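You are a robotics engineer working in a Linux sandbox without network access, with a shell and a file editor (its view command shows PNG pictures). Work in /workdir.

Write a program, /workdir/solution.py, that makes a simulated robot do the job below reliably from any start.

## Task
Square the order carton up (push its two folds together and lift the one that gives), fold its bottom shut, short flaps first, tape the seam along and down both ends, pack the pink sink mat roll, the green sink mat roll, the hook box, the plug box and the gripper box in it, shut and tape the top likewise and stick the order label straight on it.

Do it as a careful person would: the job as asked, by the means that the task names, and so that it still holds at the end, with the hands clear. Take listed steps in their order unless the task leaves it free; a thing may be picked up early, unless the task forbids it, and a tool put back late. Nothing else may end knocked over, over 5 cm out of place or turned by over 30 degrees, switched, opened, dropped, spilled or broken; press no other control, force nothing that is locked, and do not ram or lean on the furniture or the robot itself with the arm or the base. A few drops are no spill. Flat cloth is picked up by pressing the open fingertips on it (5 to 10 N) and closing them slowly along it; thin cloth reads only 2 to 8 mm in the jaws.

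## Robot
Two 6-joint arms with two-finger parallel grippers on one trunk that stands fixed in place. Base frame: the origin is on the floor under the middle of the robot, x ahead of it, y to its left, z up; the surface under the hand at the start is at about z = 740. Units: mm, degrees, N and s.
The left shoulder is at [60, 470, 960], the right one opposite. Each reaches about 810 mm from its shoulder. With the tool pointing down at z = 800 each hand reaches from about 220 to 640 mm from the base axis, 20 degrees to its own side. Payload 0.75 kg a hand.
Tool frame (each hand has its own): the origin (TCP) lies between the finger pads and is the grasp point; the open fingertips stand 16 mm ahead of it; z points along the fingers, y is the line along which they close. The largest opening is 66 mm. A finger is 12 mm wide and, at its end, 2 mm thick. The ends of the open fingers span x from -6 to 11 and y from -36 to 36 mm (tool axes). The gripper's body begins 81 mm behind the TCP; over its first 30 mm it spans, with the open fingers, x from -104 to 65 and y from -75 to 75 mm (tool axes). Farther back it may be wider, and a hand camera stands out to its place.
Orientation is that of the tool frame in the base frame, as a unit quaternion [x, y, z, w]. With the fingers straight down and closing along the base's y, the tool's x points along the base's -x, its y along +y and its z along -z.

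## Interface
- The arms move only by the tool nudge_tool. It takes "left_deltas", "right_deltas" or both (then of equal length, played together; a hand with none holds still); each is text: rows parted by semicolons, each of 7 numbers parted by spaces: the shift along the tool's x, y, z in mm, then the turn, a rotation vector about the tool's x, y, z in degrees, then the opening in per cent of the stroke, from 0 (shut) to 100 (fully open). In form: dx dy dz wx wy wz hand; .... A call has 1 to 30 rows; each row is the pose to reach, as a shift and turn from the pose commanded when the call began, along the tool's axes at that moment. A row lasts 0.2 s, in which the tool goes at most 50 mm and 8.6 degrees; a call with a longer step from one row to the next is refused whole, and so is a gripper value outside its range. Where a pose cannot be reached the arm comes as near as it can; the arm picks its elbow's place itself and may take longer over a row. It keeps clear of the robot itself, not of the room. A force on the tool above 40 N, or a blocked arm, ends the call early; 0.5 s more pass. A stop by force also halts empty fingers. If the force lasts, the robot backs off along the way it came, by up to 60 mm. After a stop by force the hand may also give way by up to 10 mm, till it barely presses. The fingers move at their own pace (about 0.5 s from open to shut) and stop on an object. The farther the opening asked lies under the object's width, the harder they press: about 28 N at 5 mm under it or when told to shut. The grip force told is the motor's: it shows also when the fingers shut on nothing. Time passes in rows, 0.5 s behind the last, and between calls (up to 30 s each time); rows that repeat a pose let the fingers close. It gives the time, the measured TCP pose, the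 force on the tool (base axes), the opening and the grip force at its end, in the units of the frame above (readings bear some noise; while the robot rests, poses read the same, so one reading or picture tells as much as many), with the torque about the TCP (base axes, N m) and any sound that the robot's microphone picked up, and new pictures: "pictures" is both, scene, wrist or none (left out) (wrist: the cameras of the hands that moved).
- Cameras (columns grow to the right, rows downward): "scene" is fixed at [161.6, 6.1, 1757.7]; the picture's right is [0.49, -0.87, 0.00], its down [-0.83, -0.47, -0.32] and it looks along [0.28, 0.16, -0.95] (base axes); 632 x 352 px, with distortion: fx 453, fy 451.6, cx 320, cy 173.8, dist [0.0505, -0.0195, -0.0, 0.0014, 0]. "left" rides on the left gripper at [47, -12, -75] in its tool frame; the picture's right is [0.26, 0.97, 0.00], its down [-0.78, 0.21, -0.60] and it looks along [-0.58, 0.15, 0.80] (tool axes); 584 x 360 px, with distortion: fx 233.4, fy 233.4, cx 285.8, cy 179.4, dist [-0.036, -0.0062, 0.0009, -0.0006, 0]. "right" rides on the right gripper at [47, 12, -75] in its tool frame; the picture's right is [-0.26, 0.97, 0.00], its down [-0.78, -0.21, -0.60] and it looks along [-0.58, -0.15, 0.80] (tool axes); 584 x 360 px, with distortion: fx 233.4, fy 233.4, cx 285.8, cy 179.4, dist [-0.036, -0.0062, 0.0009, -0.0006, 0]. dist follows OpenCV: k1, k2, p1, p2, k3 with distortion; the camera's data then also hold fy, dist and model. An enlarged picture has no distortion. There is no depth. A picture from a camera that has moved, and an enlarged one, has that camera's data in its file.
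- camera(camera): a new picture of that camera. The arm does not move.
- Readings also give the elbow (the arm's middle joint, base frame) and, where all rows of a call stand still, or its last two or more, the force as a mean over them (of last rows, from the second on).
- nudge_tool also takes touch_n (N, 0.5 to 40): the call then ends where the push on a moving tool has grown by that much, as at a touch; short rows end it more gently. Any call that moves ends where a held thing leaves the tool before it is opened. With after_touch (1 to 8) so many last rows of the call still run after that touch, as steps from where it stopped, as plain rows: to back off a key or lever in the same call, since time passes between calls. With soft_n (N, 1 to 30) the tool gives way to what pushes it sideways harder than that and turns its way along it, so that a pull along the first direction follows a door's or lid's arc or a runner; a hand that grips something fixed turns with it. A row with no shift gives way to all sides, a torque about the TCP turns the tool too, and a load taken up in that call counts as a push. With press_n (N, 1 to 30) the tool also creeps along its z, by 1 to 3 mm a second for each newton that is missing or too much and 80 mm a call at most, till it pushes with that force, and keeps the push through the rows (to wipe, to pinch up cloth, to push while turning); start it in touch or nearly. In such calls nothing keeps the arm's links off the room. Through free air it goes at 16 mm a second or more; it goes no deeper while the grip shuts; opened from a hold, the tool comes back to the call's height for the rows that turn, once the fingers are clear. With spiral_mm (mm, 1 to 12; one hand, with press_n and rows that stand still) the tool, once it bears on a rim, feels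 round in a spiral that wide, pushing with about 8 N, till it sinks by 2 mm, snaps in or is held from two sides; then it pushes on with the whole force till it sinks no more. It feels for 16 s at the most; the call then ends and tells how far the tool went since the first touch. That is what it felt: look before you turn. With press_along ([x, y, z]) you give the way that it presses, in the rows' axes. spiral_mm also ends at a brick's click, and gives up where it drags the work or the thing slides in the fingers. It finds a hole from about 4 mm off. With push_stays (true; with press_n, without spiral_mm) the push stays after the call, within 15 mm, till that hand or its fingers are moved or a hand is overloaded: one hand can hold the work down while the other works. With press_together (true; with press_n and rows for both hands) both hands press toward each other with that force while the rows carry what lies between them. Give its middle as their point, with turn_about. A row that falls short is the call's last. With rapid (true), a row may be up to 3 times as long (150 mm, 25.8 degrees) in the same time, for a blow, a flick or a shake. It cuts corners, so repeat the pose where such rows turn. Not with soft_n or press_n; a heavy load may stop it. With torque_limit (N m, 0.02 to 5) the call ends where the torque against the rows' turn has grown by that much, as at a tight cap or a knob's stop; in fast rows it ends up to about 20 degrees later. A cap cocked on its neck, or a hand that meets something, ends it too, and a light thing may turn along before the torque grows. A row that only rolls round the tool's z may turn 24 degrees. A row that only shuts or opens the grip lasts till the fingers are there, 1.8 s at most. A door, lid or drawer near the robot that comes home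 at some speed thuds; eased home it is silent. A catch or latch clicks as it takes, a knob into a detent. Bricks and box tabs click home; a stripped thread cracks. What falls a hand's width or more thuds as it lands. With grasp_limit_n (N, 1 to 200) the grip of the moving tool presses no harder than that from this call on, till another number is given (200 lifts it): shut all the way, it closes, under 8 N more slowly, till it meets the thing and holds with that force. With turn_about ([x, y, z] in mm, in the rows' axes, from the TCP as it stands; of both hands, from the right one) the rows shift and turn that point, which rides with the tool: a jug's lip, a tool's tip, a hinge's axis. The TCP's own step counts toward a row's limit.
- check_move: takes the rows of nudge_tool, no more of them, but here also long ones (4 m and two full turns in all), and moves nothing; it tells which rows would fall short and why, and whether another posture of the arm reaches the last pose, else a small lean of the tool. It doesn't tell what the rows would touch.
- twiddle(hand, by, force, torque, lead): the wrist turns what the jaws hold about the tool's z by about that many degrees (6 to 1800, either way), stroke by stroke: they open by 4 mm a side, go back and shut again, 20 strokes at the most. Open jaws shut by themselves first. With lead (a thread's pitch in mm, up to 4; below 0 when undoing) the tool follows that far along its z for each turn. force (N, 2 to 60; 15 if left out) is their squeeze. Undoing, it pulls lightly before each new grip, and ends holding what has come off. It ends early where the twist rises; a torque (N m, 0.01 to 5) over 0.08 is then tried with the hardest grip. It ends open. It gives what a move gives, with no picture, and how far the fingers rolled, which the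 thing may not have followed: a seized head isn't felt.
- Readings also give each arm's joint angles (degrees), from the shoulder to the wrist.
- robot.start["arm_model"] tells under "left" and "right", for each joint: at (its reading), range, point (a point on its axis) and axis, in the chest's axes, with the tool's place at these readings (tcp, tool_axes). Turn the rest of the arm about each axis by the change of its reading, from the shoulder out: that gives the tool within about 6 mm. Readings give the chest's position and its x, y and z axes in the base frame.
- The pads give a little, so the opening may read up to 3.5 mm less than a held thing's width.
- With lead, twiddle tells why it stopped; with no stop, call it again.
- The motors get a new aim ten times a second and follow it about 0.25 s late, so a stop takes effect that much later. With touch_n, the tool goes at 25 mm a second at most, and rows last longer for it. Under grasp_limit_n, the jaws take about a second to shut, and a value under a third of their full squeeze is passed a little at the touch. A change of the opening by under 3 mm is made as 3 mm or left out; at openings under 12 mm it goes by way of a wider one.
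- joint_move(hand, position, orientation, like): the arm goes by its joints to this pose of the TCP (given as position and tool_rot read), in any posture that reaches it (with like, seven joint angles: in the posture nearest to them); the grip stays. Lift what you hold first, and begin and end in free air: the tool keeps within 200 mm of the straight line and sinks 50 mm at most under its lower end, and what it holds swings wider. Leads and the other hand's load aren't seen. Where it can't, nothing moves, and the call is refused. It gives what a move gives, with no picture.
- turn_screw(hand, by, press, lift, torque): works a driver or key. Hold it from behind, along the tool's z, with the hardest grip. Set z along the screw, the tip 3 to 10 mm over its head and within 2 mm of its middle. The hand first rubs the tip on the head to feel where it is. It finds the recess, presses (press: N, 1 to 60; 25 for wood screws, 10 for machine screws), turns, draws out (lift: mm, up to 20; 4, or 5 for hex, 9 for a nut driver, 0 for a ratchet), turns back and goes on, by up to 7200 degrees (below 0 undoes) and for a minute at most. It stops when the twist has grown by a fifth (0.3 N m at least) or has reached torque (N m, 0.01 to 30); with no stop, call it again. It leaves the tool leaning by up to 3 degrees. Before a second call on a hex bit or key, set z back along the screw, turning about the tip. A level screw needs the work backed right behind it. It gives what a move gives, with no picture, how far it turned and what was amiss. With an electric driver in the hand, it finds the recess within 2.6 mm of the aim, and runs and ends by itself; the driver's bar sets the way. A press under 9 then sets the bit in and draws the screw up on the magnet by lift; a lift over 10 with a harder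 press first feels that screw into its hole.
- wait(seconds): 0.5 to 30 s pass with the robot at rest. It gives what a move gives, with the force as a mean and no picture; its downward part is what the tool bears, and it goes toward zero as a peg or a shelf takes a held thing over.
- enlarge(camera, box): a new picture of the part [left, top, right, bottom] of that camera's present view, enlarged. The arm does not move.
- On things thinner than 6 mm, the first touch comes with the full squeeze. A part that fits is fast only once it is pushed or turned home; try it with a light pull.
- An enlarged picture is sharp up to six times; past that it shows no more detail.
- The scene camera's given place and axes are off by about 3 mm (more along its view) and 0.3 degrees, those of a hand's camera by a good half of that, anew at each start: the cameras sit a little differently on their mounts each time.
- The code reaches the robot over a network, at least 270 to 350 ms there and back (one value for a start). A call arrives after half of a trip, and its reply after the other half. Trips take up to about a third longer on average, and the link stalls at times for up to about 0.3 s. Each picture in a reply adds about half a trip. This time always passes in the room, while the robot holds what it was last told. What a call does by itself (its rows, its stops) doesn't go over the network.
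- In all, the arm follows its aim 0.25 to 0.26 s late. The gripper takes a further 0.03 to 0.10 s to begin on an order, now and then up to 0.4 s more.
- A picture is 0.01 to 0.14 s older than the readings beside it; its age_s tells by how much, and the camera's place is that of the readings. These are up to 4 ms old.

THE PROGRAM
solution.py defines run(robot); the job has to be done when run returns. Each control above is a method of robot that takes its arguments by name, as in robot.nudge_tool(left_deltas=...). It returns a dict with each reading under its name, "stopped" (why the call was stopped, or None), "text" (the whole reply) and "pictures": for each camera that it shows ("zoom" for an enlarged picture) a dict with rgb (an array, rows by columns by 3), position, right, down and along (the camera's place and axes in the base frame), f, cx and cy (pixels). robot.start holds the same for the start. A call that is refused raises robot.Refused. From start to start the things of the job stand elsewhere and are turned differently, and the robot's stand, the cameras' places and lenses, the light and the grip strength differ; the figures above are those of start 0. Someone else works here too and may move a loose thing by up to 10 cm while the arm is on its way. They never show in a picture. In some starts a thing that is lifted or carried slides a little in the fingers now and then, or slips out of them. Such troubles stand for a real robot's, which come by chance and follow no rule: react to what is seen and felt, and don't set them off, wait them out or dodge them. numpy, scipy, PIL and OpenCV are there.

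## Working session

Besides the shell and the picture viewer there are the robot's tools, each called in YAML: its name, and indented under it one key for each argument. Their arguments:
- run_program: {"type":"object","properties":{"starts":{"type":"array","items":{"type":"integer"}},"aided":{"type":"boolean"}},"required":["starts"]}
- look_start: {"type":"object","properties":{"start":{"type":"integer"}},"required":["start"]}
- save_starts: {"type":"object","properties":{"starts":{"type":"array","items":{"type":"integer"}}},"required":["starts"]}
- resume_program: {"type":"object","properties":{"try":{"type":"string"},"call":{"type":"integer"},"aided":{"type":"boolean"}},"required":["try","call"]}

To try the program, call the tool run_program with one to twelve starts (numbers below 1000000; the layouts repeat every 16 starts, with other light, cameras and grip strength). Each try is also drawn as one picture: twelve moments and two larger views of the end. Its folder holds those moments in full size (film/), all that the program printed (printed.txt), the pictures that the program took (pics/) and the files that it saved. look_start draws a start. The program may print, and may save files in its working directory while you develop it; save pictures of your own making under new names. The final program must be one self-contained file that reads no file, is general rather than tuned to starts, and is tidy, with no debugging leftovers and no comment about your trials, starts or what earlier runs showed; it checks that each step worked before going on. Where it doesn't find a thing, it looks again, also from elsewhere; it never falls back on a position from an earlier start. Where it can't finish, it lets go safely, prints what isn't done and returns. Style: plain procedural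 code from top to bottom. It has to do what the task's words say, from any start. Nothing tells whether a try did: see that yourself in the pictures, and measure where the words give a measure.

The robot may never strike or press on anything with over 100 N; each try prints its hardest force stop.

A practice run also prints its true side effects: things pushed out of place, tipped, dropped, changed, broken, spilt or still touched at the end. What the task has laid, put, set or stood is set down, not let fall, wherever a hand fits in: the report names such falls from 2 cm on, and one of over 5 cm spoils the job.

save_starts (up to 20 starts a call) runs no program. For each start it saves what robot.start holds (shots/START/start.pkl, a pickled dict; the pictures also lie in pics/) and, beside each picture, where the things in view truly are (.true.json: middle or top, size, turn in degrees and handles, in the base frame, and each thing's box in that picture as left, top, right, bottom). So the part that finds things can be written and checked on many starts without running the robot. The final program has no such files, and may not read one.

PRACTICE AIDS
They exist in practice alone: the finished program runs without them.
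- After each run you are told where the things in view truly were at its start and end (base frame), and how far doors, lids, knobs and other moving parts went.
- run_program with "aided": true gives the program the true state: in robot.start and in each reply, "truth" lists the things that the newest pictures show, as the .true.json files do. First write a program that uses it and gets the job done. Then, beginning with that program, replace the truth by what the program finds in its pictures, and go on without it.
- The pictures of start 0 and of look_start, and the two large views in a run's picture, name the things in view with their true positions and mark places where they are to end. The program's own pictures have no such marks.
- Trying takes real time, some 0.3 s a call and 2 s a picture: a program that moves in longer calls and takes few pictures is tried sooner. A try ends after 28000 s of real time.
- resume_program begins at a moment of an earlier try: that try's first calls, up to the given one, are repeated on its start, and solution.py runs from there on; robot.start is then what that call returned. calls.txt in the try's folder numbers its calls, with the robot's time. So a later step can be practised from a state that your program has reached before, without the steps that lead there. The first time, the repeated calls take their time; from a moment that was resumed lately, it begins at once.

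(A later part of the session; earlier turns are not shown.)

View /workdir/pics/m.png

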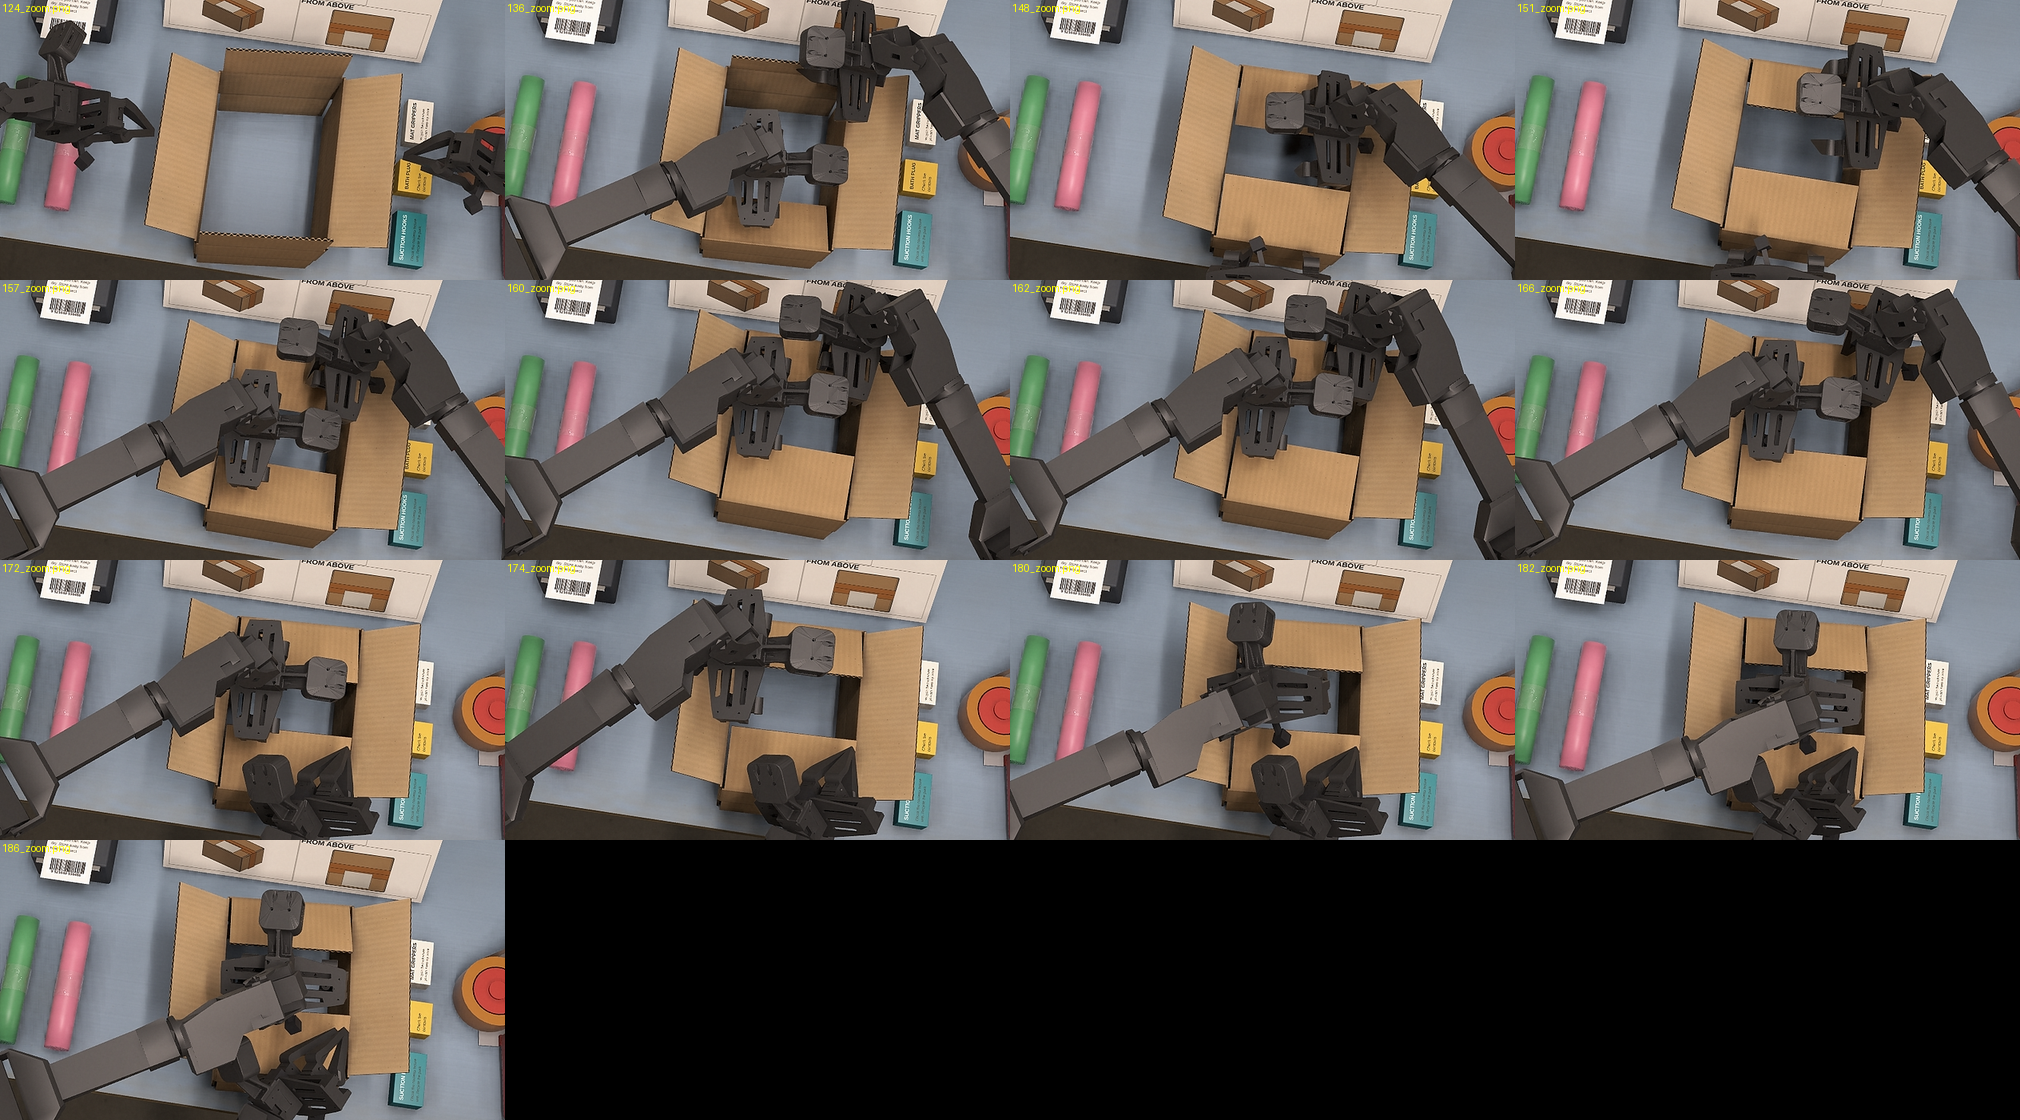

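```bash
cd /workdir && cat dev/core.py && cat dev/aid.py && cat dev/shut.py && cat dev/e20.py && cat c.sh last.sh
```

```text
import cv2
import numpy as np
from scipy.spatial.transform import Rotation

X, Y, Z = np.eye(3)
HANDS = ('left', 'right')
SIDE = {'left': 1, 'right': -1}
S = {}  # the robot, its latest reply and what each hand was told


# ---------------------------------------------------------------- geometry

def A(*v):
    return np.array(v[0] if len(v) == 1 else v, float)


def norm(v):
    return float(np.linalg.norm(v))


def unit(v):
    return A(v) / norm(v)


def sin(deg):
    return np.sin(np.radians(deg))


def cos(deg):
    return np.cos(np.radians(deg))


def spin(vector):
    return Rotation.from_rotvec(np.radians(vector)).as_matrix()


def turn(axis, deg):
    return spin(unit(axis) * deg)


def rotvec(R):
    return np.degrees(Rotation.from_matrix(R).as_rotvec())


def frame(z, x):
    """Tool axes with the fingers along z and the camera side towards x."""
    z = unit(z)
    x = unit(A(x) - (A(x) @ z) * z)
    return np.column_stack([x, np.cross(z, x), z])


def between(a, b, t):
    return a[0] + (b[0] - a[0]) * t, a[1] @ spin(rotvec(a[1].T @ b[1]) * t)


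def apart(a, b):
    """Shift and turn from pose b to pose a, in base axes."""
    return np.r_[a[0] - b[0], rotvec(a[1] @ b[1].T)]


def shifted(p, d):
    return p[0] + d[:3], spin(d[3:]) @ p[1]


def wrap(deg, period=360):
    return (deg + period / 2) % period - period / 2


def limited(v, most):
    return v * min(1, most / max(norm(v), 1e-9))


# ---------------------------------------------------------------- the arms

# Degrees of sag per metre of lever (elbow, wrist, TCP) and of friction, for each joint.
SAG = A([[0, 0, 0], [3.0, -1.0, 1.0], [0, 3.7, 0.2], [0, 0, 1.5], [0, 0, 2.0], [0, 0, 0]])
SAG_AT_REST = A(0, -0.7, 0.6, 0, 0, 0)
FRICTION = A(0.27, 0.58, 0.52, 0.28, 0.19, 0.37)
UPPER_ARM, FOREARM, WRIST = 305.9, 300.0, 199.7


def reach(hand, p, R):
    """How far the wrist stands from the shoulder."""
    return norm(p - WRIST * R[:, 2] - S['shoulder'][hand])


def arm(hand, p, R):
    """Joint angles, joint axes and points on these axes for a tool pose."""
    shoulder, wrist = S['shoulder'][hand], p - WRIST * R[:, 2]
    v = wrist - shoulder
    d = min(norm(v), UPPER_ARM + FOREARM - 1)
    waist = np.arctan2(v[1], v[0])
    out, side = A(np.cos(waist), np.sin(waist), 0), A(-np.sin(waist), np.cos(waist), 0)
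    upper = np.arctan2(v @ out, v[2]) - np.arccos((UPPER_ARM ** 2 + d * d - FOREARM ** 2) / (2 * UPPER_ARM * d))
    elbow = shoulder + UPPER_ARM * (np.sin(upper) * out + np.cos(upper) * Z)
    fore = unit(wrist - elbow)
    F = np.column_stack([np.cross(side, fore), side, fore])
    M = F.T @ R
    roll, pitch = np.arctan2(M[1, 2], M[0, 2]), np.arccos(np.clip(M[2, 2], -1, 1))
    q = np.degrees([waist, upper, np.arctan2(fore @ out, fore[2]) - upper, roll, pitch, np.arctan2(M[2, 1], -M[2, 0])])
    axes = A(Z, side, side, fore, F @ A(-np.sin(roll), np.cos(roll), 0), R[:, 2])
    return q, axes, A(shoulder, shoulder, elbow, wrist, wrist, wrist)


def lead(hand, p, R, heading):
    """How far the command has to lie off a pose to make up for sag and for friction."""
    _, axes, points = arm(hand, p, R)
    levers = A([[np.cross(m - o, Z) @ a for m in (points[2], points[3], p)] for a, o in zip(axes, points)])
    dq = (SAG * levers).sum(1) / 1000 + SAG_AT_REST + FRICTION * heading
    return np.r_[np.radians(dq) @ np.cross(axes, p - points), dq @ axes]


def pose(hand):
    return A(S['reply'][hand + '_position']), Rotation.from_quat(S['reply'][hand + '_tool_rot']).as_matrix()


def force(hand):
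    return A(S['reply'][hand + '_force'])


def width(hand):
    return S['reply'][hand + '_gripper_width']


def at(hand, *opening):
    return (*S['aim'][hand], *opening)


def miss(hand):
    return pose(hand)[0] - S['aim'][hand][0]


def begin(robot):
    S.update(robot=robot, reply=robot.start)
    S['shoulder'] = {h: A(robot.start['chest position']) + A(robot.start['arm_model'][h]['point'][1]) for h in HANDS}
    S['aim'] = {h: pose(h) for h in HANDS}
    S['told'] = {h: pose(h) for h in HANDS}
    S['opening'] = {h: 100 for h in HANDS}
    for key in ('heading', 'trim', 'push'):
        S[key] = {h: np.zeros(6) for h in HANDS}


def path_rows(ways, step, deg):
    """Cut the hands' ways into rows; all hands pass their waypoints together."""
    rows = {h: [] for h in ways}
    last, opening = {h: S['aim'][h] for h in ways}, dict(S['opening'])
    for k in range(max(map(len, ways.values()))):
        goal = {h: way[min(k, len(way) - 1)] for h, way in ways.items()}
        gaps = [apart(goal[h], last[h]) for h in ways]
        count = int(max(1, *[np.ceil(max(norm(g[:3]) / step, norm(g[3:]) / deg)) for g in gaps]))
        for h in ways:
            opening[h] = goal[h][2] if len(goal[h]) > 2 else opening[h]
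            rows[h] += [(*between(last[h], goal[h], (i + 1) / count), opening[h]) for i in range(count)]
        last = goal
    return rows


def send(rows, options):
    """Send commanded poses, 30 rows a call. Tells why the arms stopped, if they did."""
    fine = {h: [] for h in rows}
    last = {h: S['told'][h] for h in rows}
    for k in range(len(next(iter(rows.values())))):
        gaps = [apart(rows[h][k], last[h]) for h in rows]
        count = int(max(1, *[np.ceil(max(norm(g[:3]) / 48, norm(g[3:]) / 8.4)) for g in gaps]))
        for h in rows:
            fine[h] += [(*between(last[h], rows[h][k], (i + 1) / count), rows[h][k][2]) for i in range(count)]
            last[h] = rows[h][k]
    for first in range(0, len(next(iter(fine.values()))), 30):
        call = dict(options)
        for h in rows:
            p0, R0 = S['told'][h]
            part = fine[h][first:first + 30]
            call[h + '_deltas'] = ';'.join(' '.join('%.3f' % v for v in (*(R0.T @ (p - p0)), *rotvec(R0.T @ R), g))
                                           for p, R, g in part)
            S['told'][h], S['opening'][h] = part[-1][:2], part[-1][2]
        S['reply'] = S['robot'].nudge_tool(**call)
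        if S['reply']['stopped']:
            return S['reply']['stopped']
    return None


def move(step=30, deg=7, hold=0, give=None, fix=0, options={}, **ways):
    """Take the hands through their waypoints (position, axes[, opening]).

    In free air (give=None) the error left at the end trims the following commands, and is
    corrected up to `fix` times. In touch, at most `give` mm of it are added as a push.
    """
    rows, told = path_rows(ways, step, deg), {h: [] for h in ways}
    for h in ways:
        if give is None:
            S['push'][h] = np.zeros(6)
        before = arm(h, *pose(h))[0]
        for p, R, g in rows[h]:
            if reach(h, p, R) > 594:
                print('REACH', h, round(reach(h, p, R)))
            q = arm(h, p, R)[0]
            S['heading'][h] = np.clip(S['heading'][h] + wrap(q - before) / 0.15, -1, 1)
            before = q
            told[h].append((*shifted((p, R), lead(h, p, R, S['heading'][h]) + S['trim'][h] + S['push'][h]), g))
        told[h] += told[h][-1:] * hold
        S['aim'][h] = rows[h][-1][:2]
    stopped = send(told, options)
    for h in ways:
        error = apart(S['aim'][h], pose(h))
        if stopped:
            print('STOP', stopped)
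            S['aim'][h] = S['told'][h] = pose(h)
            S['push'][h] = np.zeros(6)
        elif give is None:
            S['trim'][h] = S['trim'][h] + error
        else:
            push = S['push'][h] + error
            S['push'][h] = np.r_[limited(push[:3], give), limited(push[3:], give / 8)]
    off = [h for h in ways if norm(miss(h)) > 2]
    if fix and off and not stopped:
        return move(give=give, fix=fix - 1, **{h: [at(h)] for h in off})
    return not stopped


def go(hand, *way, **how):
    return move(**{hand: way}, **how)


def grip(hand, opening, **options):
    send({hand: [(*S['told'][hand], opening)] * 2}, options)


def wait(seconds):
    S['reply'] = S['robot'].wait(seconds=seconds)


def up(w, dz):
    return (w[0] + dz * Z, *w[1:])


def back(w, d):
    return (w[0] - d * w[1][:, 2], *w[1:])


def tip(point, R, *opening):
    """The pose that has the middle between the fingertips at this point."""
    return (A(point) - 16 * R[:, 2], R, *opening)

import pickle,base64,zlib
_log=open('log.txt','w')
def print(*a): _log.write(' '.join(map(str,a))+'\n'); _log.flush()
def f1(v): return np.round(A(v),1).tolist()
def i0(v): return np.round(v).astype(int).tolist()
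def px(p,P):
    d=np.array(P,float)-p['position']; z=d@p['along']
    return np.array([p['cx']+p['f']*(d@p['right'])/z, p['cy']+p['f']*(d@p['down'])/z])
def ck(name):
    wait(0.5)
    d={k:v for k,v in S.items() if k not in('robot','reply','truth')}; d['time']=S['reply']['time_s']
    if d.get('scene'): d['scene']={**d['scene'],'rgb':np.zeros(d['scene']['rgb'].shape,np.uint8)}
    pickle.dump(d,open(f'ck_{name}.pkl','wb'))
def resume(robot):
    d=pickle.loads(zlib.decompress(base64.b64decode(CK))); S['robot']=robot; S['reply']=robot.start
    if 'cmd' in d:
        S.update(told=d['cmd'],opening=d['grip'],scene=d.get('scene'),shoulder={h:A(60,470*SIDE[h],960) for h in HANDS},aim={h:pose(h) for h in HANDS})
        for key in ('heading','trim','push'): S[key]={h:np.zeros(6) for h in HANDS}
    else: S.update(d)
def snap(P=(440,20,820),w=130):
    p=S.get('scene') or S['robot'].camera(camera='scene')['pictures']['scene']; S['scene']=p
    c=px(p,P); H,W=p['rgb'].shape[:2]; w=w*p['f']/474*1350/np.linalg.norm(p['position']-A(P))
    r=S['robot'].enlarge(camera='scene',box=[int(max(0,c[0]-w)),int(max(0,c[1]-w*.56)),int(min(W,c[0]+w)),int(min(H,c[1]+w*.56))])
    S['reply']={**S['reply'],'truth':r.get('truth',[])}
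    return r['pictures']['zoom']
def hcam(h):
    r=S['robot'].camera(camera=h); S['reply']={**S['reply'],'truth':r.get('truth',[])}; return r['pictures'][h]
def hzoom(h,P,w):
    p0,R=pose(h); s=SIDE[h]
    p=dict(position=p0+R@A(47,-12*s,-75),right=R@unit([0.26*s,0.97,0]),down=R@unit([-.78,.21*s,-.6]),along=R@unit([-.58,.15*s,.8]),f=233.4,cx=285.8,cy=179.4)
    c=px(p,P)
    try: return S['robot'].enlarge(camera=h,box=[int(max(0,c[0]-w)),int(max(0,c[1]-w*.6)),int(min(584,c[0]+w)),int(min(360,c[1]+w*.6))])['pictures']['zoom']
    except S['robot'].Refused as e: print(e)
def truth(): return {t['name'].replace('order carton ',''):t for t in S['reply'].get('truth',[])}
def short(k): return {'left bottom flap':'LB','right bottom flap':'RB','front bottom flap':'FB','back bottom flap':'BB','left top flap':'LT','right top flap':'RT','front top flap':'FT','back top flap':'BT','left wall':'sh','right wall':'sh'}.get(k)
def T(tag,hands=HANDS,pic=True,**k):
    if pic: snap(**k)
    s=f"{tag} t={S['reply'].get('time_s'):.0f}"
    for h in ([hands] if isinstance(hands,str) else hands):
        s+=f" |{h[0]} p{i0(pose(h)[0])} m{i0(miss(h))} u{i0(S['push'][h][:3])} F{i0(force(h))} w{width(h):.0f}"
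    Tt=truth()
    s+=' || '+' '.join(f"{k}={v:.0f}" for k,v in sorted({short(k):t['now'] for k,t in Tt.items() if short(k) and 'now' in t}.items()) if abs(v)>2.5)
    s+=' '+' '.join(f"{k[0]}{i0(t['centre'])}" for k,t in Tt.items() if k in('left wall','right wall'))
    if 'inside' in Tt: s+=f" in{i0(Tt['inside']['top'])},{Tt['inside']['yaw']:.0f}"
    if S['reply'].get('sound'): s+=' SOUND '+str(S['reply']['sound'])
    print(s.replace(', ',','))
class Flap:
    """hinge point H, inward direction n, side t toward which the wrist tilts"""
    def __init__(f,H,n,t,s,tilt,cam): f.H=A(H)+s*A(t); f.n=A(n); f.t=A(t); f.tilt=tilt; f.cam=cam
    def d(f,a): return sin(a)*f.n+cos(a)*Z
    def R(f,a,b=None):
        b=f.tilt if b is None else b; d=f.d(a)
        return frame(-cos(b)*d-sin(b)*f.t,f.cam*(cos(b)*f.t-sin(b)*d))
    def pinch(f,a,g=0,r=64): return f.H+r*f.d(a),f.R(a),g
    def push(f,a,lean,g,r=55,b=None,out=2):
        R=f.R(lean,b); return f.H+r*f.d(a)+out*f.d(a-90)-16*R[:,2]+33*g/100*f.d(lean+90),R,g
def box(zh=None):
    """true centre of the hinge plane, seam direction, direction of the short walls"""
    snap(); Tt=truth(); I=Tt['inside']; yaw=wrap(I['yaw'],180); e=turn(Z,yaw)@X
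    sh=[t['now'] if k!='back wall' else 180-t['now'] for k,t in Tt.items() if 'wall' in k and 'now' in t]; sh=sh[0] if sh else 90
    ws=[A(t['centre']) for k,t in Tt.items() if k in('left wall','right wall')]
    sg=1 if I['top'][2]>880 else -1
    C=A(I['top'])+sg*e*86.5*sin(sh-90)
    if len(ws)==2: C=(ws[0]+ws[1])/2
    C[2]=zh or (923 if sg>0 else 837)
    return C,e,turn(Z,yaw+sg*(sh-90))@Y
def shut_short():
    C,e,t=box(); n=np.cross(t,Z)
    near=Flap(C-122*e,n,t,0,20,1); far=Flap(C+122*e,-n,-t,15,38,1)
    start={'left':(near.pinch(0)[0],near.R(0),80),'right':(far.pinch(0)[0],far.R(12),80)}
    move(**{h:[up(at(h),50),back(start[h],60)] for h in HANDS})
    move(**{h:[start[h]] for h in HANDS},step=15)
    move(left=[at('left',0)],right=[(*far.pinch(12),)],hold=2,give=0); T('pinch',pic=False)
    for h,f in (('left',near),('right',far)):
        lean=lambda a:np.interp(a,[25,60,90],[25,10,0]); tb=lambda a:np.interp(a,[25,90],[f.tilt,f.tilt*.6])
        go(h,*[f.pinch(a) for a in (15,25,35,45)],step=10,deg=5,give=0); T('p45',pic=False)
        grip(h,100)
        for aa in ((25,35,45),(55,65,75),(85,95,105),(115,122)):
            go(h,*[f.push(a,lean(a),100,r=66,b=tb(a)) for a in aa],step=10,deg=5,give=15); T(f'a{aa[-1]}',pic=aa[-1] in(122,))
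        go(h,*[f.push(a,lean(a),100,r=66,b=tb(a),out=10) for a in (100,80,60)],up(f.push(60,lean(60),100,b=tb(60),out=10),30),step=15)
        if h=='left':
            RB=frame(.5*n-.15*t-.87*Z,n)
            go('left',tip(C-160*e+70*Z,RB,100),tip(C-140*e-15*Z,RB,100),step=20)
            go('left',tip(C-124*e-15*Z,RB,100),step=8,give=0)
def wedge():
    C,e,t=box(); far=Flap(C+122*e,-e,-t,20,22,1)
    RW=turn(e,-14)@frame(-Z,t); W=lambda x,z: tip(C+x*e+30*t+z*Z,RW,100)
    go('right',far.push(60,0,0,r=50,out=25))
    go('right',*[far.push(a,0,0,r=50) for a in (65,80,95,105)],step=10,give=8); T('hold',pic=False)
    go('left',up(back(at('left'),30),70),W(-30,70),W(-24,45))
    go('left',W(-24,10),W(-22,-18),step=10,give=5); T('near')
    go('left',W(0,-20),step=6,give=5); T('wedge',pic=False)
    go('right',far.push(60,0,0,r=50,out=25),up(back(far.push(60,0,0,r=50,out=25),40),30),step=15); T('free')
def shut_long():
    C,e,t=box()
    r=Flap(C-86.5*t+4*Z,t,-e,100,60,1); l=Flap(C+86.5*t+4*Z,-t,-e,-15,25,1)
    lead=(r.pinch(-50,r=55)[0],r.R(-22),100)
    go('right',(C+A(-20,-200,150),at('right')[1]),up(back(lead,65),90),back(lead,65))
    go('right',lead,step=12); T('at')
    go('right',(r.pinch(-36,r=55)[0],r.R(-22),0),r.pinch(-22,r=55),step=7,hold=2,give=0); T('pinch',pic=False)
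    go('right',*[r.pinch(a,r=55) for a in (-10,0,10)],step=10,deg=5,give=8)
    go('right',*[r.pinch(a,r=55) for a in (20,30,40,45)],step=10,deg=5,give=8); T('r45')
    go('left',back(at('left'),110),step=15)
    C,e,t=box(); l=Flap(C+86.5*t+4*Z,-t,-e,-15,25,1)
    w=l.push(-50,-30,100,r=62,out=18)
    go('left',up(w,70),w); T('l-50',pic=False)
    for aa in ((-50,-40,-30,-20),(-10,0,10),(22,34,45)):
        go('left',*[l.push(a,-30,100,r=62) for a in aa],step=10,deg=5,give=15); T(f'l{aa[-1]}',pic=aa[-1]==45)
    move(left=[l.push(55,-18,100,r=60),l.push(65,0,100,r=58)],right=[r.pinch(57,r=55),r.pinch(66,r=55)],step=8,deg=5,give=10); T('65')
    grip('right',25); go('right',back(at('right'),55),step=12); T('off',pic=False)
    RH=frame(sin(25)*e-cos(25)*Z,-e)
    go('left',tip(C+15*e-2*Z,RH,100),step=6,give=8); T('down')
def run(robot):
    resume(robot)
    shut_short(); ck('f'); wedge(); ck('g'); shut_long(); ck('h')
#!/bin/bash
cd /workdir; cat dev/core.py dev/aid.py dev/shut.py dev/$1.py > solution.py
if [ -n "$2" ]; then python3 - $2 $3 >> solution.py <<'P'
import sys,glob,pickle,base64,zlib
D=glob.glob(f'runs/{sys.argv[1]}*')[0]
f=glob.glob(f'{D}/**/ck_{sys.argv[2]}.pkl',recursive=True)[0]
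b=open(f,'rb').read(); t=pickle.loads(b)['time']
c=min((abs(float(l.split()[1])-t),int(l.split()[0])) for l in open(D+'/calls.txt') if 'wait' in l)
print('CK=%r'%base64.b64encode(zlib.compress(b)).decode())
print(D,'call',c[1],file=sys.stderr)
P
fi
#!/bin/bash
# print the log of the newest run and make a montage of its pictures
cd /workdir; D=$(ls -dt runs/* | head -1); echo $D; cut -c1-${W:-260} $(find $D -name log.txt) | tail -n ${N:-200}
F=$(ls $D/pics/*.png | grep -v '/000_' | grep -E "${G:-zoom}" | tail -n ${1:-12})
[ -n "$F" ] && python3 mont.py pics/m.png ${C:-3} ${SC:-0.8} $F
```

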